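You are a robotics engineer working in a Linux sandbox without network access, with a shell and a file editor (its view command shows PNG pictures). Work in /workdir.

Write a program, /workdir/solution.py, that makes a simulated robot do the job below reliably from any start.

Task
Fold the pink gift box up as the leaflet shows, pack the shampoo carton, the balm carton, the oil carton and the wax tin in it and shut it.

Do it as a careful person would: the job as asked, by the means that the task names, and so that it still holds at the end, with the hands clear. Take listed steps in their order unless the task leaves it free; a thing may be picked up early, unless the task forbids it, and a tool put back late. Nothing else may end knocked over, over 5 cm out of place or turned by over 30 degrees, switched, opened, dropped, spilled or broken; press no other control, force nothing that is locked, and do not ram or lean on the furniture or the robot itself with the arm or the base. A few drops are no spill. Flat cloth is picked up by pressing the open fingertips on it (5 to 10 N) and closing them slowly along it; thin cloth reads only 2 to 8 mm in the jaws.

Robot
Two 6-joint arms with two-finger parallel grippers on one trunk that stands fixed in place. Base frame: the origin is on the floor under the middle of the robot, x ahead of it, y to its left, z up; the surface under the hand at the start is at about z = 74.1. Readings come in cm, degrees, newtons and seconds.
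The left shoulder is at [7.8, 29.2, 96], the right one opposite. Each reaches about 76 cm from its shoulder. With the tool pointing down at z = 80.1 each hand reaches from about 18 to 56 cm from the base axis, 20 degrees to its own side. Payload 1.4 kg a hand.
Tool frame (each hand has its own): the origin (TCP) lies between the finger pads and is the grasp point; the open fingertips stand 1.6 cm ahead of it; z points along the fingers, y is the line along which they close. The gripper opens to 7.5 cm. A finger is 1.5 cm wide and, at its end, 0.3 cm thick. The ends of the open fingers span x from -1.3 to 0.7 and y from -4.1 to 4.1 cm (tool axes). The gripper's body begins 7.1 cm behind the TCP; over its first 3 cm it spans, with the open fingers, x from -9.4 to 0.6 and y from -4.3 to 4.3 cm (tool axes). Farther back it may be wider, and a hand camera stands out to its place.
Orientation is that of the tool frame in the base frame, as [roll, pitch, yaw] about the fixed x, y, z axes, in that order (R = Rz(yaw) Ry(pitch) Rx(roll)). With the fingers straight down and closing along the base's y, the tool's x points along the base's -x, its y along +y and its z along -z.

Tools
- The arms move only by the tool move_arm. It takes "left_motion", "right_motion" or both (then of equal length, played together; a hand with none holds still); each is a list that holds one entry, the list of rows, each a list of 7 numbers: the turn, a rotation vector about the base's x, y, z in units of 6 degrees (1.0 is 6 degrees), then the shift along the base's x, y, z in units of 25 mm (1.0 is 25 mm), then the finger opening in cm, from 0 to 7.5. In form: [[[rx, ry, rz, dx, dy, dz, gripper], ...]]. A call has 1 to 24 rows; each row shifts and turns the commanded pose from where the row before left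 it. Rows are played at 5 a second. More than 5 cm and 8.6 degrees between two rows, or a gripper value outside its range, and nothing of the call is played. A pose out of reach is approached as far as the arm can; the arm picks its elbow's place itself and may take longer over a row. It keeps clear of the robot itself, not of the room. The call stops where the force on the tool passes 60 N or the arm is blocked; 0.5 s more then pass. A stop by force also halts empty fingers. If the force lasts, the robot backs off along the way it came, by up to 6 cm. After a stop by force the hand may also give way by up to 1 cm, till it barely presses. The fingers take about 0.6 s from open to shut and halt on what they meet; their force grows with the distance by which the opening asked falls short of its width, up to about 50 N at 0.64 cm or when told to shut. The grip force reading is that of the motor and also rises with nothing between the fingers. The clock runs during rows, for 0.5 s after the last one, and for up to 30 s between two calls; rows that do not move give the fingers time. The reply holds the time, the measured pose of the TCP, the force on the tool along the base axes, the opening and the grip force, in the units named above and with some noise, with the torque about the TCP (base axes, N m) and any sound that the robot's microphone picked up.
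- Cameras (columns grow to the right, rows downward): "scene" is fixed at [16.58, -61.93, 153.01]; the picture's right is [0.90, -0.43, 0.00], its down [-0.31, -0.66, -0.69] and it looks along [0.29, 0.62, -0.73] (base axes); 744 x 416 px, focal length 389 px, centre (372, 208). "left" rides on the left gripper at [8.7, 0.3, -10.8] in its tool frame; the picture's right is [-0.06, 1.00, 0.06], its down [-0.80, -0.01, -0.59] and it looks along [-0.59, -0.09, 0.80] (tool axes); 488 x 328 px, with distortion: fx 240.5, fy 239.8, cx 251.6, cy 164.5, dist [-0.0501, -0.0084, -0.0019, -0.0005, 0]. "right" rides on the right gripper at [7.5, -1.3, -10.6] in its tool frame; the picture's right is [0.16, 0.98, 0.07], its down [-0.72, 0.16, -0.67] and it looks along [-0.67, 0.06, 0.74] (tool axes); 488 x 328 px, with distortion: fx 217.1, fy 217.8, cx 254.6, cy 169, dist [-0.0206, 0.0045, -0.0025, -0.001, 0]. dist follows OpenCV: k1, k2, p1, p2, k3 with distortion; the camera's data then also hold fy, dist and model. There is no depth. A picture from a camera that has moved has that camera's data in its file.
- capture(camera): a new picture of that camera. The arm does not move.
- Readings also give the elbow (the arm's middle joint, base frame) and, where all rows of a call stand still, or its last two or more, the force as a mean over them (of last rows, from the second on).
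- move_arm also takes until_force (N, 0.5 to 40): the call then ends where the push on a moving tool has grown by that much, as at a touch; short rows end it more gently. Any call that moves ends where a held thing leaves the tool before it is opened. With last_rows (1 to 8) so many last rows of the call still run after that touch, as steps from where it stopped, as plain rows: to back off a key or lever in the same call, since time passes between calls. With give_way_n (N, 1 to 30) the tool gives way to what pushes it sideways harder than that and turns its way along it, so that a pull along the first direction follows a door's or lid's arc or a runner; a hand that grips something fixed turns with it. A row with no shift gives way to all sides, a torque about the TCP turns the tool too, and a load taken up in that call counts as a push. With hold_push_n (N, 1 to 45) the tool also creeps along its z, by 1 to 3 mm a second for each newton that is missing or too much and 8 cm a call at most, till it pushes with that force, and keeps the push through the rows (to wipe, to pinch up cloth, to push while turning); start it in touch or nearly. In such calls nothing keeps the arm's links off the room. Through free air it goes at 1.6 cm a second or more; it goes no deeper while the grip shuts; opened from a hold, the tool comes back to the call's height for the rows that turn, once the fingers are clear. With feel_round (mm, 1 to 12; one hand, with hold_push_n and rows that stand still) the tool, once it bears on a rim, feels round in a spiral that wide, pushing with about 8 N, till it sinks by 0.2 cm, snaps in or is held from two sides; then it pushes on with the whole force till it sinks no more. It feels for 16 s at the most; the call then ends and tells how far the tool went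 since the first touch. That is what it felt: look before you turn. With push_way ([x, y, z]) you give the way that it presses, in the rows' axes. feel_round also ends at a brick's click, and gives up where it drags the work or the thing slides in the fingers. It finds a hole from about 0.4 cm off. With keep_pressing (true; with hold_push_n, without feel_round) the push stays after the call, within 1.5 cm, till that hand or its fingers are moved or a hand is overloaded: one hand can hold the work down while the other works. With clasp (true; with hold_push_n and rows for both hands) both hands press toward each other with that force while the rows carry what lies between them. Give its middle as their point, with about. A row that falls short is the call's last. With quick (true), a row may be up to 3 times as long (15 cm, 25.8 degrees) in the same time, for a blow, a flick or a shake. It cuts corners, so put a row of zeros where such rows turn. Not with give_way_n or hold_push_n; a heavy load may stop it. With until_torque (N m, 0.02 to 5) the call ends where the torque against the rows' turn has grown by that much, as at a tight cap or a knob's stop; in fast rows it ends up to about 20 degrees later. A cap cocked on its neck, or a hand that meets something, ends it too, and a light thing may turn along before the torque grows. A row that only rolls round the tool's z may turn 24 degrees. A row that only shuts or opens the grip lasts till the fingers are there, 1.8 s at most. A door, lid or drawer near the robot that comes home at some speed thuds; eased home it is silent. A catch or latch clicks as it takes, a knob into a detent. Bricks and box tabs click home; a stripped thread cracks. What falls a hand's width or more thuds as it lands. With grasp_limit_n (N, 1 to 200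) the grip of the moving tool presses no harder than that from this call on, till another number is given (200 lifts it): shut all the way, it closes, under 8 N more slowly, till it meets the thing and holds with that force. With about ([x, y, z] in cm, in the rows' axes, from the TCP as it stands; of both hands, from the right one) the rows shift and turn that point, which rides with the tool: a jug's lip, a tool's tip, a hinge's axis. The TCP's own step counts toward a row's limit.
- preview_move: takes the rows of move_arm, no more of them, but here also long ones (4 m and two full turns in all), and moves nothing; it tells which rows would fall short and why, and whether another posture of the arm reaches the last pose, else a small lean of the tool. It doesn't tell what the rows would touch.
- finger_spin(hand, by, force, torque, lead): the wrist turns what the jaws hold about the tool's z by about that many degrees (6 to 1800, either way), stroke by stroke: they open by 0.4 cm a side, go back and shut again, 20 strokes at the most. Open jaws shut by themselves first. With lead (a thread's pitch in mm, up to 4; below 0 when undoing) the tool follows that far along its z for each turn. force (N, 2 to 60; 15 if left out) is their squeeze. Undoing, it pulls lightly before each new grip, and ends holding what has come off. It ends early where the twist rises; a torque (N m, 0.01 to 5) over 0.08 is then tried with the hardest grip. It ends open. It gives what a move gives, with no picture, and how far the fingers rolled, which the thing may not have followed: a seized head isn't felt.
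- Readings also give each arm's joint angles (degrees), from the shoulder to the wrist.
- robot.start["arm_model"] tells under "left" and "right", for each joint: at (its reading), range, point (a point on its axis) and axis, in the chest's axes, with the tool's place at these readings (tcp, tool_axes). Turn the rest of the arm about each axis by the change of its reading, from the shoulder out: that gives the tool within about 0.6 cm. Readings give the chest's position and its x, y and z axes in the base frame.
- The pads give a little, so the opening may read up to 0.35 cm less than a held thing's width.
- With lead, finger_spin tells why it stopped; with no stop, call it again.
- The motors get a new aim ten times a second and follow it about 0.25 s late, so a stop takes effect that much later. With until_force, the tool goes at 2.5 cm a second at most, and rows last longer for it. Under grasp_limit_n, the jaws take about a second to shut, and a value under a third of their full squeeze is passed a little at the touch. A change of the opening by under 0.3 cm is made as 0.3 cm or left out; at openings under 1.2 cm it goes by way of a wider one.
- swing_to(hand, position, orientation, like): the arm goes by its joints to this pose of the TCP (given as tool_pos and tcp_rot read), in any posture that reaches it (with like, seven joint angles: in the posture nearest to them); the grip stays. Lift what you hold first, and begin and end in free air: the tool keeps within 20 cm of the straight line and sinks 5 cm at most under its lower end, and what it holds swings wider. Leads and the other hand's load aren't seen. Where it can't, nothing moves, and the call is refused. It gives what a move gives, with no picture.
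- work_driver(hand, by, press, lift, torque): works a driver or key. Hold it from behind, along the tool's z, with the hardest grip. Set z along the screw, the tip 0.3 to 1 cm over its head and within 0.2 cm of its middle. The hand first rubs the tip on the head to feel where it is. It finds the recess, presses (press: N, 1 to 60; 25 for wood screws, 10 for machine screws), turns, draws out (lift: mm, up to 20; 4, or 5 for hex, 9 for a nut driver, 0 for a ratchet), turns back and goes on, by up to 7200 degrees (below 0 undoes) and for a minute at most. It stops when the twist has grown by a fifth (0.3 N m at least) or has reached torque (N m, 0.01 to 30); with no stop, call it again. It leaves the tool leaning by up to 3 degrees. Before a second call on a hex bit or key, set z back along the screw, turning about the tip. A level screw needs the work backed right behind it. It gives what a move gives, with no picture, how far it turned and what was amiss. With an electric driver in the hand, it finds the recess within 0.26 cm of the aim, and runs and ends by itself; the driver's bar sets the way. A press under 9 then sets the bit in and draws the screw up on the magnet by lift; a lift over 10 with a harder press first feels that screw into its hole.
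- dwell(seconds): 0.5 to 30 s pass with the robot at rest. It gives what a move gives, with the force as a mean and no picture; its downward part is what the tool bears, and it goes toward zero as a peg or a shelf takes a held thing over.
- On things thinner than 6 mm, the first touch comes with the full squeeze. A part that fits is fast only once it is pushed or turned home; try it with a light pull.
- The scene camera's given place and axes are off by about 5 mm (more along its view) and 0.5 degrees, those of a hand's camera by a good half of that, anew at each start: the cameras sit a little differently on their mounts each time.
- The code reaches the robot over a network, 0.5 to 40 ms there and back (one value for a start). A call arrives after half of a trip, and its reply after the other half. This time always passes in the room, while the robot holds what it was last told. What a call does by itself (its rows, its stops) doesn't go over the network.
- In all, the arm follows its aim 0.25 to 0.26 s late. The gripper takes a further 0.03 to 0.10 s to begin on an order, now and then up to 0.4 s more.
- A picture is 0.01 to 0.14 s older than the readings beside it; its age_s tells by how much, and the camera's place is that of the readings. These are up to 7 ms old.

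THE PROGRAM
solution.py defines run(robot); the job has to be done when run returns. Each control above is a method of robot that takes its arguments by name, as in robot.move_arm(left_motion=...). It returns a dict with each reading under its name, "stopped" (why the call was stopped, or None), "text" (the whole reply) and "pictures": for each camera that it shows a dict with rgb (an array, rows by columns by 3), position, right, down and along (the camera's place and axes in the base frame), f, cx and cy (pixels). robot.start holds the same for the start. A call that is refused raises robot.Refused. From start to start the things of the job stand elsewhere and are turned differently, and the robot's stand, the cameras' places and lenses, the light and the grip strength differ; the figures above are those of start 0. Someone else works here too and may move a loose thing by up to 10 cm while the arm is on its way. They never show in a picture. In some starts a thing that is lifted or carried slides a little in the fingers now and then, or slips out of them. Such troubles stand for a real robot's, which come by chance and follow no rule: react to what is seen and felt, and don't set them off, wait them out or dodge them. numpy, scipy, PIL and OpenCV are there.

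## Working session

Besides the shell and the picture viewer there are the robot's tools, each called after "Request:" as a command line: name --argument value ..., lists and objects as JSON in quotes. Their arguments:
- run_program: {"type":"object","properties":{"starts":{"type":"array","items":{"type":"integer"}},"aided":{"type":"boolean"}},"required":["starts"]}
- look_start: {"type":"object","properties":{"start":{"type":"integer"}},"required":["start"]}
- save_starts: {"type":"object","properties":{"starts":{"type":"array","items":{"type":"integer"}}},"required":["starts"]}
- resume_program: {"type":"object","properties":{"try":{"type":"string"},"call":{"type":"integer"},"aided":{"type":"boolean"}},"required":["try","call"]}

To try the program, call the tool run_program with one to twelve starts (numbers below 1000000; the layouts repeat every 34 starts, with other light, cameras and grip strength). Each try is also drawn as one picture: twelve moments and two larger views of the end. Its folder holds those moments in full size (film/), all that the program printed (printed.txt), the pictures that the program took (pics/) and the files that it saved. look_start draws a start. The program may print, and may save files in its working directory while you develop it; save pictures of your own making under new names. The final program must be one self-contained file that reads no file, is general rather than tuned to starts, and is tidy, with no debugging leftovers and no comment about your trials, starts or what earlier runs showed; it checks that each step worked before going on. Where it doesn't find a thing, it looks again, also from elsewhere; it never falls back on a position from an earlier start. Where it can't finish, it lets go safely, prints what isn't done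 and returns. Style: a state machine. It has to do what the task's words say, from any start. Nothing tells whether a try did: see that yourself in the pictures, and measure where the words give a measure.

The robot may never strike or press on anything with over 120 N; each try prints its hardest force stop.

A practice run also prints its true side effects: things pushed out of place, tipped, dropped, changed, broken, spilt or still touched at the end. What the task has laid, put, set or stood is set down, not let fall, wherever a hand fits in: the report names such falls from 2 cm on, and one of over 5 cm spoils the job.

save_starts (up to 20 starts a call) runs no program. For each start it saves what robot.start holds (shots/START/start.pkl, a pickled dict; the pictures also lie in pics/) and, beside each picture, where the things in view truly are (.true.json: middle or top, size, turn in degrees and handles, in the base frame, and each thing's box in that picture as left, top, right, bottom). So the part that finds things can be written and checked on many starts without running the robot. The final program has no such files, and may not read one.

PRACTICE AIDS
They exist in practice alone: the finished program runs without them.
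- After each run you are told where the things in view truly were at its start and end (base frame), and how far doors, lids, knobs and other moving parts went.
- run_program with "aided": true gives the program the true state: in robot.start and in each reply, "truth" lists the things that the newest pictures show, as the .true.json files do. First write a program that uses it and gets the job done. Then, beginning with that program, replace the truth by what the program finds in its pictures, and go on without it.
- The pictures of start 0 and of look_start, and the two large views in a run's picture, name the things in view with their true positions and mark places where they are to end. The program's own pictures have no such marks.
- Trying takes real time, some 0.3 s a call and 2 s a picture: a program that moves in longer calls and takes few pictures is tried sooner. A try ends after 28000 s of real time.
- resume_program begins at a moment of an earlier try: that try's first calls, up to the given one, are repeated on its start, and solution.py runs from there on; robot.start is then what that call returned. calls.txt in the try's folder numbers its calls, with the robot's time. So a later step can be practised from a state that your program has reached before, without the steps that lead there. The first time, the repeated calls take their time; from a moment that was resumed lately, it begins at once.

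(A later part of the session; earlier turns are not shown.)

```bash
cd /workdir && ls && wc src/*.py && cat src/f_fold.py
```

```text
__pycache__
b.sh
dev
f.sh
mk.py
o.sh
pics
runs
shots
solution.py
src
start0
v
   189    975   6357 src/a_geom.py
   120    684   5125 src/b_blank.py
   153   1077   7976 src/c_view.py
   276   1694  14211 src/d_world.py
    80    462   3640 src/e_goods.py
   348   2087  18048 src/e_rig.py
   524   3467  29909 src/f_fold.py
   213   1226  11256 src/g_pack.py
   294   1290  13988 src/h_job.py
    53    237   1910 src/i_run.py
  2250  13199 112420 total


# ---------------------------------------------------------------- folding

OUTER, INNER = 1, -1


def fingertip(lean, across):
    """The lowest point of a fingertip when the hand leans so far toward its camera."""
    return np.array([0.475 * np.sign(lean) - 0.075, across, 1.6])


class Stance(namedtuple("Stance", "world hand crease along turn lean")):
    """A hand that closes across a crease. Places are given as x (out from the crease) and z (over the table)."""

    def frame(self):
        return self.world.box() @ crease_frame(self.crease)

    def point(self, finger, grip):
        return fingertip(self.lean, -np.sign(self.turn) * finger * grip / 2)

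    def step(self, x, z, tilt, grip, finger=OUTER, force=(0, 0)):
        """A positive tilt raises the outer finger."""
        F, point = self.frame(), self.point(finger, grip)
        R = F[:3, :3] @ rot(EY, -tilt) @ rot(EZ, self.turn) @ DOWN @ rot(EY, -self.lean)
        return Step(tool_at(R, apply(F, (x, self.along, z)), point), grip, F[:3, :3] @ (force[0], 0, force[1]), point)

    def where(self, arm, finger=OUTER):
        return apply(inv(self.frame()) @ arm.place(), self.point(finger, arm.width))[::2]

    def as_aimed(self, arm):
        """This stance, at that place along the crease where the arm aims now."""
        return self._replace(along=apply(inv(self.frame()) @ fk(arm.hand, arm.aim + arm.error()), self.point(0, 0))[1])

    def polar(self, panel, y):
        """How far from the crease, and at which angle, this place on a panel's middle line now is."""
        x, _, z = apply(inv(self.frame()) @ self.world.poses()[panel], (0, y, MID))
        return np.hypot(x, z - MID), heading((x, z - MID))

    def shove(self, x, aside=0.0):
        """The shut fingertips grazing the table, so far aside along the crease."""
        return self._replace(along=self.along + aside).step(x, 0, -8, 0.2, INNER, (0, -1.5))

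    def astride(self, z, grip):
        """The fingertips at this height on either side of the standing wall."""
        return self.step(-0.35 if self.crease == "front" else 4 * cos(self.world.angle(self.crease)), z, 0, grip, 0)

    def pinch(self, x, tilt, width, press, squeeze=0.0):
        """The inner finger presses on the card at x, and the jaws are told to shut to less than this width."""
        return self.step(x, BOARD, tilt, width, INNER, (0, -press))._replace(grip=width - squeeze)

    def bend(self, x, radius, angle, press):
        """A pinch whose outer fingertip is behind a flap at this angle, so far from its crease."""
        across = behind(radius, angle) - (x, BOARD)
        step = self.step(x, BOARD, heading(across), norm(across), INNER, (-np.interp(angle, (115, 150), (0, 0.3 * press)), -press))
        return step._replace(point=self.point(np.interp(angle, (110, 160), (-1, 0)), step.grip))

    def scoop(self, length, angle, push=0.0, overlap=1.8):
        """The slanted outer finger under the edge of a flap at this angle, and later behind it."""
        steep = max(angle, 65)
        x, z = behind(length, angle) - overlap * np.array([cos(steep), sin(steep)])
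        inward = -np.interp(steep - angle, (0, 25), (0, push))
        return self.step(x, max(z, 0.1), -25, 3.0, force=(inward * cos(angle), inward * sin(angle)))

    def heave(self, length, angle, push=0.0):
        """The slanted, shut fingers under the lid or the back wall, and 2 cm past this place on it."""
        tilt = np.interp(angle, (5, 20, 48, 76), (-40, -62, -62, -40))
        steep = max(angle, 106 + tilt)
        x, z = behind(length, angle) - 2 * np.array([cos(steep), sin(steep)])
        return self.step(x, max(z, 0.3), tilt, 0.2, INNER, (-push * sin(angle), push * cos(angle)))

    def lower(self, angle, push=0.0, brace=0.0):
        """The inner finger on the lid, at this angle to the upright back wall; the outer one closes in behind the wall."""
        place = behind(5.6, 90 + angle) + (0, WALL)
        across = (np.interp(angle, (40, 64), (2.5, MID)), 3.8) - place
        return self.step(*place, max(heading(across), -40), min(norm(across), WIDE), INNER,
                         (-brace - push * cos(angle), -push * sin(angle)))

    def tuck(self, lid, flap, push=0.0, down=0.0):
        """From the front, the shut fingertips on the face of the lid's flap, when lid and flap are at these angles."""
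        T = self.world.poses(changes={"lid": lid + 90 - self.world.angle("back"), "flap": flap})["flap"]
        x, _, z = apply(inv(self.frame()) @ T, PANELS["flap"].crease + (0, 2.8, -0.3))
        return self.step(x, z, -40, 0.2, INNER, (-push, -push * cos(lid) - down))

    def stop(self, x, z, down=0.0):
        """The shut fingertips before the front wall, slanted out of the lid's way."""
        return self.step(x, z, -32, 0.2, INNER, (0, -down))

    def flush(self, rise, down=0.0):
        """The outer fingertip over the rim, and the inner one over the shut lid."""
        return self.step(-0.4, TOP + rise, 0, 1.8, OUTER, (0, -down))

    def curl(self, wall, over, push=0.0):
        """The shut fingertips just past the rim, when the front wall and the rim are at these angles."""
        x, z = behind(WALL, wall) + behind(1.75, wall + over) + (0.15, -MID)
        return self.step(x, z, np.interp(over, (40, 95), (-25, 0)), 0.2, INNER, (-push * cos(over - 15), -push * sin(over - 15)))

    def prop(self, wall, tilt=-30, grip=WIDE, push=0.0, outside=0.0):
        """The outer finger behind the top of the front wall, when that is at this angle."""
        x, z = behind(WALL, wall) - 0.8 * np.array([cos(max(wall, 60)), sin(max(wall, 60))])
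        return self.step(x + outside, max(z, 0.2), tilt, grip, OUTER, (-push, 0))

    def roll(self, over, down):
        """The outer fingertip on the upright front wall, and the inner one on the inner wall at this angle to it."""
        outer = np.array([MID, np.interp(over, (70, 150), (3.9, 2.2))])
        across = outer - (-0.5, WALL + 0.3) - behind(3.3, 88 + over)
        return self.step(*outer, min(heading(across), 0), norm(across), OUTER, (-4, -down))

    def sleeve(self, z, width, down=0.0, tilt=0):
        """The jaws over the upright front wall, with the outer fingertip on it at this height."""
        return self.step(MID, z, tilt, width, OUTER, (0, -down))


def behind(radius, angle):
    """The place on the outer face of a flap at this angle, so far from its crease."""
    return np.array([radius * cos(angle) + MID * sin(angle), MID + radius * sin(angle) - MID * cos(angle)])


class Astride(namedtuple("Astride", "world hand ear turn skew lean")):
    """A hand astride a side wall at an ear. Places are given from the ear's crease: inward, and along the wall."""

    def step(self, finger, inward, along, z, grip, tilt=0, force=(0, 0)):
        """That finger's leading corner at this place; a tilt lowers the outer finger."""
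        box, signs = self.world.box(), -np.sign(PANELS[self.ear].crease) * (1, 1, 0)
        R = rot(EY, -signs[0] * tilt) @ rot(EZ, self.turn + self.skew) @ DOWN @ rot(EY, -self.lean)
        point = fingertip(0.5 - self.fin_leads(), -finger * np.sign(R[0, 1]) * signs[0] * grip / 2)
        place = signs * (inward - HALF_X, along - 7.82, 0) + z * EZ
        return Step(box @ tool_at(R, place, point), grip, box[:3, :3] @ (signs * (*force, 0)), point)

    def fin_leads(self):
        return int(self.turn * PANELS[self.ear].crease[1] < 0)

    def poke(self, angle, push=0.0):
        """The outer fingertip low behind the ear, where it does not tip the side wall."""
        inward, along = (4.4 * sin(angle), -4.4 * cos(angle)) if angle > 0 else (6 * sin(angle), -4.4)
        return self.step(OUTER, inward, along, 1.3, np.clip(2.8 - inward, 3.5, WIDE), 18,
                         (push * cos(angle), push * sin(angle)))

    def swing(self, angle, push=0.0, outside=1.6):
        """The inner finger behind the ear's top edge, and the other one so far outside the wall."""
        lead = 2.5 * np.tan(RAD * (42 - self.lean if self.fin_leads() else self.lean))
        inward, along = 3.5 * sin(angle) - MID * cos(angle), -3.5 * cos(angle) - MID * sin(angle)
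        return self.step(INNER, inward, along - lead, 2.2, inward + outside, 0, (push * cos(angle), push * sin(angle)))


class Hold(namedtuple("Hold", "world hand place turn lean grip")):
    """Fingertips that press the box to the table."""

    def step(self, force=(0, 0, 0)):
        box, point = self.world.box(), fingertip(self.lean, 0)
        R = box[:3, :3] @ rot(EZ, self.turn) @ DOWN @ rot(EY, -self.lean)
        return Step(tool_at(R, apply(box, self.place), point), self.grip, force, point)


def flap_length(name):
    outline = PANELS[name].outline
    return apply(inv(crease_frame(name)), np.column_stack([outline, np.zeros(len(outline))]))[:, 0].max()


class Folder(Rig):
    """The ways of bending the card."""

    def stances(self, crease, alongs, leans=(-12, -3, 4, 12, 19, 26)):
        for hand, along, turn, lean in itertools.product(HANDS, alongs, (90, -90), leans):
            yield 0.02 * abs(lean - 4) + 0.06 * abs(along - alongs[0]), Stance(self.world, hand, crease, along, turn, lean)

    def holds(self, places, blocks=(), z=BOARD, grip=6.0, leans=(-20, 3, 20, 35), force=22):
        """Ranked ways of pressing on the box at these places, of which the first is liked best."""
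        options = []
        for hand, place, turn, lean in itertools.product(HANDS, places, range(0, 360, 30), leans):
            hold = Hold(self.world, hand, (*place, z), turn, lean, grip)
            options.append((0.05 * norm(np.subtract(place, places[0])) + 0.012 * abs(lean), hand,
                            [hold.step(-force * EZ), hold.step().raised(7.5 - z)], hold))
        return self.rank(options, self.standing() + list(blocks), True)

    def press(self, hold, force):
        arm = self.arms[hold.hand]
        arm.settle(hold.step().raised(1))
        if arm.miss(hold.step())[2] > 1.8:
            raise Setback("something is in the way of the holding hand")
        arm.go(hold.step(), hold.step(-force * EZ))
        self.world.loosen_box(0.3, 1)

    def release(self, hold):
        arm = self.arms[hold.hand]
        arm.relax()
        self.lift(hold.hand)
        self.world.loosen_box(0.8, 2)

    def take_hold(self, hold, hand, step, force):
        """One hand holds the box down, and the other waits over its first step."""
        self.travel(**{hold.hand: self.over(hold.step()), hand: self.over(step)})
        self.look_again()
        self.press(hold, force)

    def look_again(self, cameras=CAMERAS):
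        """A look that also makes sure that the box still is where the step was planned for."""
        before = self.world.x[:2].copy()
        self.look(cameras)
        if norm(self.world.x[:2] - before) > 2.5:
            raise Setback("the box has been moved")

    def toll(self, place):
        """What speaks against bringing the box straight to this place (x, y, yaw): goods in the way, or the leaflet."""
        world, gaps = self.world, []
        dots = np.reshape([good.dots() - 2 * EZ for good in world.goods.values()], (-1, 3))
        for between in np.linspace(world.x[World.PLACE], place, 5):
            with world.box_at(between):
                blocks = panel_blocks(world.poses())
            gaps.append((min(block_distance(dots, *block).min(initial=9) for block in blocks),
                         min(self.off_leaflet(corners_of(block)).min() for block in blocks)))
        return np.less(gaps, np.minimum(np.subtract(gaps[0], 0.2), 1.0)).sum(0) @ (3, 100)

    def berths(self, least):
        """Places between the arms, so far behind the table's edge at least, to which the box could be drawn."""
        world = self.world
        square = world.x[3] + wrap(heading(world.table[:, 0]) - world.x[3], 180)
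        for depth, aside, turn in itertools.product(np.arange(least, 22, 3), range(-16, 17, 8), (0, -14, 14, -28, 28)):
            x = (world.table[:3, 3] @ world.table[:3, 0] + depth - aside * world.table[1, 0]) / world.table[0, 0]
            if 33 < x and (x < 41 or depth < 17):
                yield np.array([x, aside, square + turn])

    def moves(self, least):
        """Places to which the box can be brought, each with the way of doing so."""
        if self.handles():
            yield from ((place, partial(self.drag, place)) for place in self.berths(least))
            return
        for (name, end), length, slant in itertools.product((("front", 9.8), ("back", 23.8)), (6, 12), (0, -0.45, 0.45)):
            pushes = [(cost, s.hand, [s.shove(end + 2).raised(7), s.shove(end + 2), s.shove(end - length, slant * length)], s)
                      for cost, s in self.stances(name, (6 * slant,), (-12, 4, 20, 35))]
            stance = self.best(self.rank(pushes, self.standing(), True))[1]
            if stance:
                before, after = apply(stance.frame(), [(end, stance.along, 0), (end - length, stance.along + slant * length, 0)])
                middle = after + rot(EZ, 2.2 * slant * length) @ (self.world.x[:3] - before)
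                place = np.array([*middle[:2], self.world.x[3] + 2.2 * slant * length])
                if min(self.inland([before, after])) > 2 and self.inland(middle) > 8:
                    yield place, partial(self.shove, stance, end, length, slant, place)

    def arrange(self, plan, least=7.0, fair=-3.0):
        """The best plan, after bringing the box to a better place if the plan is less than fair where it is."""
        for _ in range(3):
            here, found = self.world.x[World.PLACE], plan()
            score = found[0] - 5 * max(least - 1.5 - self.inland(self.world.x[:3]), 0)
            best = (score + 1, None)
            for place, move in sorted(self.moves(least), key=lambda m: norm((m[0] - here) * (1, 1, 0.3))) if score < fair else ():
                if best[1] and best[0] > fair + 0.5:
                    break
                toll = self.toll(place)
                if toll < min(-best[0], 100):
                    with self.world.box_at(place):
                        best = max(best, (plan()[0] - toll, move), key=lambda pair: pair[0])
            if not best[1]:
                break
            best[1]()
        else:
            found = plan()
        if found[1] is None:
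            raise Setback("the hands have no room for the next step")
        return found[1:]

    def shove(self, stance, end, length, slant, place):
        """Pushes the flat blank on by one of its ends, with the fingertips grazing the table."""
< truncated lines 288-295 >
...)
        self.lift(stance.hand)
        self.look()

    def handles(self):
        """The walls that stand, and by which the box can be drawn."""
        return [name for name in (*SIDES, "front") if abs(self.world.angle(name) - 90) < 16]

    def drag(self, place):
        """Takes the box by a wall and draws it to this place (x, y, yaw)."""
        world, here, options = self.world, self.world.x[World.PLACE], []
        for cost, s in itertools.chain(*[self.stances(name, (0, -4, 4)) for name in self.handles()]):
            with world.box_at(place):
                room = self.room(s.hand, [s.astride(7, 3.5), s.astride(2.8, 3.5)], self.standing())[0]
            if room > -1:
                options.append((cost - self.comfort(room), s.hand, [s.astride(7, 3.5), s.astride(2.8, 3.5)], s))
        stance = self.best(self.rank(options, self.standing()))[1]
        if stance is None:
            if norm(place - here) < 6:
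                raise Setback("no hand can draw the box")
            return self.drag((here + place) / 2)
        arm = self.arms[stance.hand]
        self.alone(stance.hand, stance.astride(7, 3.5))
        self.look_again([stance.hand, "scene"])
        arm.settle(stance.astride(5.8, 3.5))
        arm.go(stance.astride(2.8, 3.5), stance.astride(2.8, 0), speed=0.6, rest=2, grasp_limit_n=35)
        grasp, path = inv(arm.place()) @ world.box(), []
        for between in np.linspace(world.x[World.PLACE], place, 5):
            with world.box_at(between):
                path.append(stance.astride(3.0, 0))
        arm.go(*path, speed=0.7, rest=1)
        box = arm.place() @ grasp
        world.x[World.PLACE] = *box[:2, 3], here[2] + wrap(heading(box[:, 0]) - here[2])
        world.loosen_box(1, 5)
        arm.relax()
        arm.go(arm.here()._replace(grip=3.5), grasp_limit_n=200)
        self.lift(stance.hand)
        self.look()

    def straddle(self, stance, x, press):
        """Presses the inner finger on the card at x with the outer one just on the table; tells at which tilt."""
        arm = self.arms[stance.hand]
        arm.glide(stance.step(x, 2.5, -4.4, WIDE, INNER))
        self.look([stance.hand])
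        arm.settle(stance.step(x, 1.1, -4.4, WIDE, INNER))
        arm.go(stance.pinch(x, -4.4, WIDE, 0), stance.pinch(x, -4.4, WIDE, 5), speed=0.3)
        for tilt in np.arange(-4.4, 0, 0.7):
            arm.go(stance.pinch(x, tilt, WIDE, press))
            if arm.force @ stance.frame()[:3, 0] > -0.14 * press:
                break
        return tilt

    def crack(self, stance, length, top=26, press=28):
        """Lifts a flat flap by its edge till its crease gives. The inner finger slides, which keeps the pinch tight."""
        arm, level = self.arms[stance.hand], self.straddle(stance, length - 7.05, press)

        def pinched(tilt, more=0.0):
            width = np.interp(tilt, (level, 12, top), (6.6, 5.6, 5.4))
            x = np.sqrt(length ** 2 - (width * sin(max(tilt + 2, 0))) ** 2) - width * cos(tilt)
            return stance.step(x, BOARD, tilt, width + more, INNER, (-0.2 * press, -press))

        arm.go(stance.pinch(length - 7.05, level, 7.2, press, 0.6), rest=1)
        arm.go(*[pinched(tilt) for tilt in (*np.arange(level, 12, 1.2), *np.linspace(13, top, 4))])
        arm.go(pinched(top, 1.0))
        self.let_go(stance, stance.where(arm, INNER)[0], top)

    def let_go(self, stance, x, tilt):
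        self.arms[stance.hand].glide(stance.pinch(x, tilt, WIDE, 0), stance.step(x + 0.3, 2.5, 26, WIDE, INNER),
                                     speed=1.5, grasp_limit_n=200)
        self.world.loosen_box(0.5, 2)

    def gauge(self, stance, step=None):
        """Looks from here and from over the inner side of the crease, or the step, since one view can't tell a flap's angle."""
        arm, first = self.arms[stance.hand], self.world.pin(self.picture(stance.hand), self.doubts)
        arm.glide(step or stance.step(max(stance.where(arm, INNER)[0], -3), 3, 0, WIDE, INNER))
        self.inspect([stance.hand, "scene"], [first])

    def ratchet(self, stance, length, top, press=24):
        """Takes a flap whose edge is off the table as far over as one pinch can."""
        arm, start = self.arms[stance.hand], self.world.angle(stance.crease)
        edge = behind(length, start)
        x = max(max(edge[0], 0.3) + 0.5 - WIDE, -length - 0.8)
        level = np.interp(edge[1], (1, 2, 4), (-4, -1, 5))
        radius = min(length - 1.2, 0.15 - 0.5 * x)

        def on_edge(angle, tilt):
            return (behind(length, angle) - (x, BOARD)) @ (cos(tilt), sin(tilt))

        arm.settle(stance.step(x, 1.1, level, WIDE, INNER))
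        arm.go(stance.pinch(x, level, WIDE, 0), stance.pinch(x, level, WIDE, press))
        if start < 70:
            arm.go(stance.pinch(x, level, 6.9, press, 0.8), rest=2, grasp_limit_n=0.45 * press)
            for tilt in (14, 28):
                width = arm.width - 0.6
                arm.go(stance.pinch(x, tilt, width, press, min(1.2, width - on_edge(110, 28))), speed=0.5)
            while on_edge(105, 28) < arm.width < width - 0.5:
                width = arm.width - 0.5
                arm.go(stance.pinch(x, 28, width, press, 0.8), speed=0.5, rest=1)
        if start >= 70 or arm.width < on_edge(100, 28):
            path = [stance.bend(x, radius, angle, press) for angle in np.linspace(100, top if radius > 1.9 else 120, 6)]
            arm.go(*path, speed=0.5, rest=1, grasp_limit_n=0.7 * press)
            arm.go(*path[::-1], speed=0.5)
        arm.go(stance.pinch(x, 20, WIDE, press), speed=0.5, grasp_limit_n=200)
        self.let_go(stance, x, 20)

    def flap_options(self, name, alongs, length=None, whole=True):
        """Ranked stances for lifting a flap's edge and, if whole, for working it right over."""
        length, back = length or flap_length(name), self.world.angle("back")
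        return self.rank([(cost + 2 * (s.lean < -5), s.hand, [
            s.step(length - 7, 7, 0, WIDE, INNER), s.pinch(length - 7, -4.5, WIDE, 28), s.pinch(length - 6.5, 28, 6, 26)]
            + whole * [s.bend(-length - 0.8, 0.55 + length / 2, angle, 24) for angle in (126, 170)]
            + ([self.on_lid(s, back).raised(3)] if back > 5 else []), s)
            for cost, s in self.stances(name, alongs)], self.standing(but="back" if "lid" in lineage(name) else name), True)

    def on_lid(self, stance, back):
        """The inner finger over its place on the lid, when the back wall is at this angle and the lid in proportion."""
        world, step = self.world, stance.step(flap_length(stance.crease) - 7, 2.5, -4.4, WIDE, INNER)
        place = apply(inv(world.box()) @ step.T, step.point)
        lid = world.poses(changes={"back": back, "lid": world.angle("lid") * back / max(world.angle("back"), 1)})["lid"]
        return step._replace(T=tool_at(step.T[:3, :3], apply(lid, place), step.point)).raised(back / 12)

    def bear_down(self, stance):
        """Brings the springy lid down near the table with the inner finger."""
        world = self.world
        self.arms[stance.hand].glide(*[self.on_lid(stance, back) for back in np.linspace(world.angle("back"), 0, 4)], speed=1.2)
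        for name in ("back", "lid"):
            world.expect(name, min(world.angle(name), 6), 4)

    def ear_stance(self, name):
        end = np.sign(PANELS[name].crease[1])
        places = [(x, -end * y) for x in (0, -4, 4) for y in (3, 10.5, 16)]

        def plan():
            options = []
            for hand, turn, skew, lean in itertools.product(HANDS, (90, -90), (0, -12, 12), (16, 26, 36)):
                s = Astride(self.world, hand, name, turn, skew, lean)
                steps = [s.poke(-35).raised(6), s.poke(-35), s.poke(100, 2), s.swing(30), s.swing(90, 2), s.swing(180)]
                options.append((0.1 * abs(skew) + 0.04 * (36 - lean), hand, steps, s))
            return self.choose(self.rank(options, self.standing()), self.holds(places))

        return self.arrange(plan)

    def poke_ear(self, stance):
        arm, start = self.arms[stance.hand], min(self.world.angle(stance.ear) - 15, -30)
        arm.glide(stance.poke(start).raised(5))
        self.look([stance.hand])
        arm.settle(stance.poke(start))
        arm.go(*[stance.poke(angle, 2) for angle in range(0, 81, 20)], speed=0.6)
        arm.go(*[stance.poke(angle) for angle in (50, 20)])

    def turn_ear(self, stance, top):
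        """Swings an ear in, and pinches it toward its side wall up to the top angle."""
        arm, start = self.arms[stance.hand], self.world.angle(stance.ear) - 25
        arm.glide(stance.swing(start).raised(4))
        self.look([stance.hand])
        arm.settle(stance.swing(start))
        arm.go(*[stance.swing(angle, 1.5) for angle in np.linspace(start, 110, 5)], stance.swing(130, 1.5, 0.5), speed=0.6)
        arm.go(stance.swing(145, 0, 0.1), stance.swing(top, 0, 0.1), speed=0.3, rest=2, grasp_limit_n=25)
        arm.go(stance.swing(135, 0, 0.1), *[stance.swing(angle) for angle in (110, 90, 70)], speed=0.6, grasp_limit_n=200)

    def front_stance(self):
        def plan():
            works = self.rank([(cost, s.hand, [s.scoop(11, 0).raised(11), s.scoop(11, 0), s.scoop(9.7, 95), s.curl(90, 45, 11),
                                               s.prop(20), s.prop(86, -42), s.sleeve(1.8, 1, 28), s.sleeve(10, 3)], s)
                               for cost, s in self.stances("front", (0, -2, 2))], self.standing("front"))
            return self.choose(works, self.holds([(x, y) for x in (0, -3, 3) for y in (3.5, 5)]))

        return self.arrange(plan, 7, -7.5)

    def scoop_front(self, stance):
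        """Gets a finger under the lifted front edge, and raises the three front panels by it."""
        arm, length = self.arms[stance.hand], stance.polar("inner", -17.9)[0]
        arm.settle(stance.scoop(11.2, 0).raised(0.5))
        arm.go(stance.step(10.6, 0, -25, 3, force=(0, -2)))
        arm.follow([stance.scoop(length, angle, 4) for angle in range(6, 92)], 1, 8, 1.3)

    def curl_front(self, stance):
        """Bends the rim over by pushing close to it, since a stiff rim would keep the tabs from going home."""
        arm, push = self.arms[stance.hand], 5
        arm.go(stance.scoop(9.7, 70), stance.scoop(10, 45), stance.step(11, 6, -25, 0.2), stance.step(9, 3.5, -25, 0.2))
        arm.go(*[stance.curl(wall, 10) for wall in (35, 55, 75)], speed=0.8)
        arm.settle(stance.curl(82, 10), 0.5)
        for over in (50, 72, 95):
            arm.go(stance.curl(90, over, push), speed=0.3, rest=1)
            while arm.miss(stance.curl(90, over))[2] > 0.2 and push < 15:
                push += 2
                arm.go(stance.curl(90, over, push), speed=0.3, rest=1)
        arm.go(stance.curl(88, 70), stance.step(2.5, 7.5, 0, 0.2), stance.step(2, 11, 0, 3))

    def roll_front(self, stance):
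        """Props the front wall upright, and rolls the inner wall over the ears and down."""
        arm, start = self.arms[stance.hand], np.clip(self.world.angle("front") - 8, 12, 50)
        arm.glide(self.over(stance.prop(start, outside=1.8)))
        arm.settle(stance.prop(start, outside=1.8))
        arm.go(*[stance.prop(wall, push=3) for wall in np.linspace(start, 86, 5)], speed=0.6)
        arm.go(stance.prop(86, -42, WIDE, 3), stance.prop(86, -42, 5.0, 3), speed=0.6, rest=1)
        for over, down in ((95, 2), (115, 5), (135, 8), (152, 8)):
            arm.go(stance.roll(over, down), speed=0.3, rest=1, grasp_limit_n=20)

    def seat_front(self, stance):
        """Pinches the rolled wall shut, lifting the tabs over the floor, and strokes it downward into the slots."""
        arm = self.arms[stance.hand]
        for squeeze, tilt in ((28, -4), (42, -8), (48, -12), (48, -12)):
            if arm.width > 1.15 and not self.tabs_clicked() and stance.where(arm)[1] < 3.6:
                arm.go(stance.sleeve(1.4, 3.0, 2), speed=0.4, rest=1)
                arm.go(stance.sleeve(1.4, 1.0, 0, tilt)._replace(grip=0), speed=0.25, rest=4, grasp_limit_n=squeeze)
        shut = 0.5 < arm.width < 1.4 and stance.where(arm)[1] < 3.6
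        if shut and not self.tabs_clicked():
            arm.go(stance.sleeve(1.8, 1.5), stance.sleeve(3.2, 1.5), speed=0.4)
            for down in (0, 12, 20, 28):
                if not self.tabs_clicked() and stance.where(arm)[1] > 2:
                    arm.go(stance.sleeve(3, 1.0, down)._replace(grip=0), speed=0.2, rest=3, grasp_limit_n=14)
        arm.relax()
        arm.go(stance.step(0.75, max(stance.where(arm)[1], 1.8), 0, 6.8), speed=0.5, grasp_limit_n=200)
        if not shut:
            raise Setback("the front wall did not roll over")

    def press_tabs(self, x, most):
        """Presses on the rolled wall from above, ever harder, till the tabs click."""
        hold, = self.arrange(lambda: self.best([option for option in self.holds([(x, -7.75)], z=TOP, grip=0.3, leans=(0,), force=28)
                                                if abs(sin(option[4].turn)) > 0.4]))
        arm = self.arms[hold.hand]
        self.alone(hold.hand, hold.step())
        self.look([hold.hand])
        self.press(hold, 10)
        for force in range(14, most + 1, 4):
            _, across, above = arm.miss(hold.step()) @ self.world.box()[:3, :3]
            if not self.tabs_clicked() and above > -0.7 and abs(across) < 0.55:
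                arm.go(hold.step(-force * EZ), speed=0.3, rest=2)
        self.release(hold)
        self.inspect()

    def tabs_clicked(self):
        return sum(arm.clicks for arm in self.arms.values()) >= 2

    def lid_options(self, length, last):
        return self.rank([(cost + 0.3 * abs(s.along), s.hand, [
            s.heave(length + 3, 0).raised(7), *[s.heave(length, angle) for angle in (0, 20, 48)], s.heave(8.8, 30), s.heave(8.8, 102),
            *[s.lower(angle, angle / 9) for angle in (30, 66, 90) if angle <= last]], s)
            for cost, s in self.stances("back", (0, -2, 2), (-12, 4, 20, 35))], self.standing("back"))

    def raise_lid(self, stance, panel, y):
        """Lifts the lid by its far end, slides in under it, and pushes it close to its hinge till the back wall stands."""
        arm, (length, start) = self.arms[stance.hand], stance.polar(panel, y)
        outside = stance.heave(length + 3, min(start, 40) - 3)
        arm.glide(self.over(outside))
        arm.settle(outside.raised(0.5))
        arm.go(outside._replace(force=-2 * EZ), speed=0.3)
        clear = arm.miss(outside)[2] + 0.35   # slanted fingertips would jam on the table
        arm.go(outside.raised(clear), *[stance.heave(length - 0.6, angle).raised(clear)
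                                        for angle in np.linspace(min(start, 40) + 1, 48, 10)], speed=0.7)
        arm.go(stance.heave(14, 40), stance.heave(8.8, 30), speed=0.8)
        arm.go(*[stance.heave(8.8, angle, 2.5) for angle in np.linspace(40, 102, 7)], speed=0.5, rest=1)
        self.world.loosen_box(0.6, 2)
        self.look(doubts={"back": (12, 92), "lid": (8, 64)})
```

```bash
cd /workdir && cat src/h_job.py src/i_run.py
```

```text
# ---------------------------------------------------------------- the job

FRONT_RANGES = {"front": (0, 96), "rim&inner": (0, 92)}
LID_RANGES = {"back": (0, 92), "lid": (0, 96)}


class Job(Packer):
    """The steps of the job. Each looks what is left to do, does it and checks it, or raises a Setback."""

    def survey(self):
        """Finds the blank, the table's edge and the goods, and measures the arms' errors against the blank."""
        world = self.world
        views = [self.picture(camera) for camera in CAMERAS]
        if world.find_box(views, np.arange(-180, 180, 4)) < 0.45 or world.observe(views, {}) < 0.6:
            self.park()
            raise Setback("the blank is not in view")
        for hand, (turn, height) in itertools.product(HANDS, ((-40, 13), (20, 9), (-90, 9))):
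            place = (np.clip(world.x[0] - 7, 33, 38), 9 * SIDE[hand], world.x[2] + height)
            self.alone(hand, Step(tool_at(rot(EZ, turn * SIDE[hand]) @ DOWN, place), 3.0))
            views.append(self.picture(hand))
            world.sight_fingers(views[-1], self.arms[hand].width)
            world.observe(views[-1:], {})
        self.park()
        world.find_table(views + self.look())
        self.seek_goods(KINDS, views)

    def crease(self, name, stance, top, goal):
        """Works a flap over in pinches, each up to the top angle, till it stays at the goal."""
        self.doubts = {name: (0, 120)}
        for _ in range(14):
            before = self.world.angle(name)
            if before >= goal:
                return
            if before < 7:
                self.crack(stance, flap_length(name))
            else:
                self.ratchet(stance, flap_length(name), top)
            self.gauge(stance)
            if goal - 6 < self.world.angle(name) < before + 1.5 and before > 30:
                return
        raise Setback(f"the {name.strip('+-')} does not stay up")

    def fold_side(self):
        """Folds up the side that the hands can best get at."""
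        names = [name for name in SIDES if self.world.angle(name) < 77]
        if names:
            stance, = self.arrange(lambda: max((self.best(self.flap_options(name, (0, -3, 3, -6, 6))) for name in names),
                                               key=lambda plan: plan[0]))
            name = stance.crease
            self.alone(stance.hand, stance.step(flap_length(name) - 7, 0, 0, WIDE, INNER))
            self.look_again()
            self.crease(name, stance, 172, 85)
            self.lift(stance.hand)
            self.look(doubts={end + name[-1]: (-45, 5) for end in ("front ear", "back ear")})

    def fold_ears(self):
        for name in ("front ear+", "back ear+", "front ear-", "back ear-"):
            self.doubts = {name: (-45, 102)}
            for _ in range(4):
                if self.world.angle(name) >= 84:
                    break
                stance, hold = self.ear_stance(name)
                self.take_hold(hold, stance.hand, stance.poke(-30), 15)
                if self.world.angle(name) < 35:
                    self.poke_ear(stance)
                    self.lift(stance.hand)
                    self.inspect()
                if self.world.angle(name) > 15:
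                    self.turn_ear(stance, 178)
                    self.lift(stance.hand)
                self.release(hold)
                self.inspect()
            if self.world.angle(name) < 78:
                raise Setback("an ear does not stay in")

    def front_roll(self):
        return self.world.angle("rim") + self.world.angle("inner")

    def fold_front(self):
        world, self.doubts = self.world, FRONT_RANGES
        if not self.tabs_clicked() and world.angle("front") < 80:
            if world.angle("front") + self.front_roll() < 18:
                stance, = self.arrange(lambda: self.best(self.flap_options("rim", (0, -1.5, 1.5), 5.07, False)))
                self.alone(stance.hand, stance.step(-2, 0, 0, WIDE, INNER))
                self.crack(stance, 5.07, 30)
                self.gauge(stance)
                self.lift(stance.hand)
            stance, hold = self.front_stance()
            outside = stance.scoop(11, 0).raised(11)
            self.take_hold(hold, stance.hand, stance.step(2, 11, 0, 3), 26)
            self.gauge(stance, outside)
            if self.front_roll() < 42:
                self.scoop_front(stance)
                self.curl_front(stance)
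                self.gauge(stance, outside)
            if self.front_roll() < 38 or world.angle("front") < 20:
                raise Setback("the front wall did not come up")
            self.roll_front(stance)
            self.seat_front(stance)
            self.lift(stance.hand)
            self.release(hold)
            self.inspect()
        for x, most in ((0, 22), (-4, 26), (4, 30)):
            if not self.tabs_clicked() and world.angle("front") >= 80:
                self.press_tabs(x, most)
        if not self.tabs_clicked():
            raise Setback("the tabs have not clicked home")
        self.doubts = {}
        for name, angle in {"front": 89.5, "rim": 80, "inner": 99}.items():
            world.expect(name, angle)
        for name in (*SIDES, "front ear+", "front ear-"):
            world.expect(name, 89.3)

    def raise_back(self):
        world = self.world
        if world.angle("flap") < 10:
            stance, = self.arrange(lambda: self.best(self.flap_options("flap", (0, -3, 3), whole=False)))
            self.alone(stance.hand, stance.step(-3, 0, 0, WIDE, INNER))
            self.crease("flap", stance, 100, 10)
            self.lift(stance.hand)

        def plan():
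            raised = panel_blocks(world.poses(changes={"back": 90, "lid": 30}))
            return self.choose(self.lid_options(23.6, 0), self.holds([(0, -3), (-3, -3), (3, -3)], raised[5:7], grip=3.0))

        stance, hold = self.arrange(plan, 7, -7.5)
        arm, self.doubts = self.arms[stance.hand], LID_RANGES
        self.take_hold(hold, stance.hand, stance.heave(26.6, 0), 14)
        self.raise_lid(stance, "flap", 32)
        stood = world.angle("back") > 70
        arm.go(stance.heave(8.8, 76), stance.heave(14, 56), stance.heave(22, 40), stance.heave(28, 25))
        self.inspect()
        self.lift(stance.hand)
        self.release(hold)
        if not stood:
            raise Setback("the back wall did not come up")

    def fold_tucks(self):
        """The wings must stand by themselves to pass the sides. The flap is to keep its spring, which holds the lid."""
        world = self.world
        for name, top, goal in (("flap", 102, 45), ("wing+", 178, 89), ("wing-", 178, 89)):
            if world.angle(name) < goal:
                stance, hold = self.arrange(lambda: self.choose(self.flap_options(name, (0, -2, 2)),
                                                                self.holds([(x, y) for x in (0, -3, 3) for y in (-3, 0)])))
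                self.take_hold(hold, stance.hand, self.on_lid(stance, world.angle("back")), 12)
                self.bear_down(stance)
                self.crease(name, stance, top, goal)
                world.expect("back", 25, 5)
                self.lift(stance.hand)
                self.release(hold)
                self.doubts = LID_RANGES
                self.inspect()

    def pack(self):
        world = self.world
        for name in [name for name in KINDS if name not in world.packed]:
            for _ in range(3):
                self.seek_goods([name])
                if name not in world.goods:
                    raise Setback(f"the {name} is not in view")
                picks = self.grasps(world.goods[name], 1.6)
                if self.best(picks)[0] > -4:
                    break
                self.draw_near(world.goods[name])
            else:
                raise Setback(f"the {name} can't be taken")

            def plan():
                pairs = itertools.product(picks, self.grasps(self.slot(world.goods[name])[0], 0))
                return max(((self.comfort(a[0]) + self.comfort(b[0] + 1) - a[1], a[4], b[4]) for a, b in pairs
                            if (a[4].hand, a[4].lean) == (b[4].hand, b[4].lean) and b[0] > 0.1),
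                           key=lambda pair: pair[0], default=(-np.inf, None, None))

            take, put = self.arrange(plan, 8)
            self.pick(world.goods[name], take)
            self.stow(put)

    def lid_angle(self):
        return self.world.angle("back") + self.world.angle("lid") - 90

    def shut(self):
        """One hand stops the box at its front while the other brings the lid down; then the first tucks the flap in."""
        world, self.doubts = self.world, LID_RANGES

        def plan():
            fronts = self.rank([(cost + 0.3 * abs(s.along), s.hand, [
                s.stop(0.6, 0.2), s.stop(4, 10), s.step(-1.5, 7, -40, 0.2, INNER), s.flush(0, 12)], s)
                for cost, s in self.stances("front", (0, -2, 2), (-12, 4, 20, 35))], self.standing("back"))
            return self.choose(self.lid_options(20, 90), fronts)

        back, front = self.arrange(plan, 13.5, -7.5)
        pusher, tucker = self.arms[back.hand], self.arms[front.hand]
        self.travel(**{back.hand: self.over(back.heave(23, 0)), front.hand: front.stop(4, 8)})
        self.look_again()
        tucker.settle(front.stop(1.5, 1))
        tucker.go(front.stop(0.6, 0.6), front.stop(0.6, 0.2, 6))
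        self.raise_lid(back, "lid", 28.16)
        if world.angle("back") < 75:
            raise Setback("the back wall did not come up")
        for name in ("back ear+", "back ear-"):
            world.expect(name, 91)
        pusher.go(back.heave(8.8, 80), back.heave(8.8, 56), back.heave(12.2, 56), speed=0.8)
        pusher.go(*[back.heave(12.2, angle, 1.5) for angle in (75, 92, 105)],
                  *[back.lower(angle, 2.2) for angle in (40, 48, 56, 66)], speed=0.5)
        tucker.relax()
        tucker.glide(front.stop(3.5, 2), front.stop(4, 9))
        aim = self.set_ajar(back, 66)
        self.tuck_flap(back.as_aimed(pusher), front, aim)
        self.press_flush(pusher, front.as_aimed(tucker))
        if not self.is_shut():
            raise Setback("the lid does not stay shut")

    def is_shut(self):
        return self.lid_angle() > 84

    def set_ajar(self, back, aim):
        """Lowers the lid till its flap hangs just over the rim, and tells at what angle the hand aims for that."""
        pusher = self.arms[back.hand]
        for _ in range(4):
            self.world.loosen_box(0.6, 2)
            self.look(doubts={"back": (88, 88), "lid": (30, 85)})
            if abs(self.lid_angle() - 66) < 3:
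                break
            aim += np.clip(0.9 * (66 - self.lid_angle()), -8, 8)
            pusher.go(back.as_aimed(pusher).lower(aim, 2.2), speed=0.4)
        if abs(self.lid_angle() - 66) > 7:
            raise Setback("the lid does not come down")
        return aim

    def tuck_flap(self, back, front, aim):
        """One hand braces the lid's hinge; the other bends the flap in and draws it down into the box."""
        world, pusher, tucker = self.world, self.arms[back.hand], self.arms[front.hand]
        tucker.settle(front.tuck(self.lid_angle(), world.angle("flap") - 10).raised(1.2))
        self.look([front.hand])
        lid, push = self.lid_angle(), 1.0
        tucker.settle(front.tuck(lid, world.angle("flap") - 15))
        for bends in ((*np.linspace(world.angle("flap"), 104, 5)[1:], 104), (104, 104)):
            for flap in bends:
                step = front.tuck(lid, flap, push)
                tucker.go(step, speed=0.4)
                push = np.clip(push + 3 * tucker.miss(step) @ front.frame()[:3, 0] + (flap < 100), 1, 11)
                pusher.go(back.lower(aim, 2.2, max(push - 2.5, 0)))
            world.loosen_box(0.4, 1)
            world.expect("lid", world.angle("lid"), 4)
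            self.look(doubts={"flap": (40, 120)})
            back, front = back.as_aimed(pusher), front.as_aimed(tucker)
        if world.angle("flap") < 85:
            raise Setback("the flap does not bend in")
        for angle in np.linspace(lid, 78, 4)[1:]:
            tucker.go(front.tuck(angle, 103, push, 1), speed=0.4)
            pusher.go(back.lower(aim + angle - lid, 2.2, max(push - 3, 0) * (angle < 78)), speed=0.3)
        tucker.go(front.tuck(75, 92), front.tuck(74, 50), speed=0.4)
        pusher.go(back.lower(85, 4), speed=0.3)

    def press_flush(self, pusher, front):
        """Presses the lid home with one finger, till the other one bears on the rim."""
        world, tucker = self.world, self.arms[front.hand]
        tucker.glide(front.stop(1, 9), front.flush(3.5))
        world.loosen_box(0.6, 2)
        world.expect("flap", 90)
        self.look(doubts={"lid": (70, 92)})
        tucker.go(front.flush(1), front.flush(0, 10), speed=0.4, rest=1)
        pusher.relax()
        pusher.glide(*[pusher.here()._replace(grip=WIDE).raised(rise) for rise in (0.4, 5)], speed=0.5)
        tucker.relax()
        self.lift(front.hand)
        world.loosen_box(0.6, 2)
        self.inspect()

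    def clear_up(self):
        self.park()
        self.look(doubts=LID_RANGES)

    def recover(self):
        """Lets go gently, clears the hands, and looks how things stand."""
        for arm in self.arms.values():
            arm.relax()
        for arm in self.arms.values():
            if arm.carried and arm.width > arm.carried.size[1] - 0.9:
                self.set_down(arm)
            arm.carried = None
            arm.go(arm.here()._replace(grip=min(arm.width + 3.5, WIDE)), speed=0.5, grasp_limit_n=200)
        for hand in sorted(HANDS, key=lambda hand: -self.arms[hand].place()[2, 3]):
            self.lift(hand)
            self.arms[hand].realign()
        self.park()
        for arm in self.arms.values():
            arm.realign()
        self.world.loosen_box(1.5, 4)
        self.look(doubts=LID_RANGES if self.world.angle("back") > 3 else self.doubts)
        if self.doubts:
            self.overlook()


# ---------------------------------------------------------------- the state machine

class State(enum.Enum):
    """The states in their order: what each is for, its step, and how often that may be tried."""
    SURVEY = ("find the blank", Job.survey, 3)
    ONE_SIDE = ("fold up one side", Job.fold_side, 4)
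    OTHER_SIDE = ("fold up the other side", Job.fold_side, 4)
    EARS = ("turn in the ears", Job.fold_ears, 5)
    FRONT = ("roll the front wall over and click its tabs home", Job.fold_front, 6)
    BACK = ("fold up the back wall", Job.raise_back, 4)
    TUCKS = ("fold the wings and the flap", Job.fold_tucks, 5)
    PACK = ("pack the goods", Job.pack, 10)
    SHUT = ("shut the lid", Job.shut, 5)
    CLEAR = ("take the hands clear", Job.clear_up, 3)
    DONE = ("", None, 0)

    def __init__(self, purpose, step, tries):
        self.purpose, self.step, self.tries = purpose, step, tries

    def onward(self):
        """This state and those after it."""
        return list(State)[list(State).index(self):]


def attempt(job, step):
    """Takes a step, and tells whether it worked."""
    try:
        step(job)
        return True
    except (Setback, job.robot.Refused) as trouble:
        print("Setback:", trouble)
        return False


def work(job, state):
    failures = dict.fromkeys(State, 0)
    while state is not State.DONE and failures[state] < state.tries:
        if not attempt(job, state.step):
            failures[state] += 1
            any(attempt(job, Job.recover) for _ in range(3))
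        elif state is State.CLEAR and not job.is_shut():
            state = State.SHUT
            failures[state] += 1
        else:
            state = state.onward()[1]
    return state


def run(robot):
    left = work(Job(robot), State.SURVEY).onward()[:-1]
    print("Not done: " + "; ".join(state.purpose for state in left) if left else "The box is folded, packed and shut.")
```

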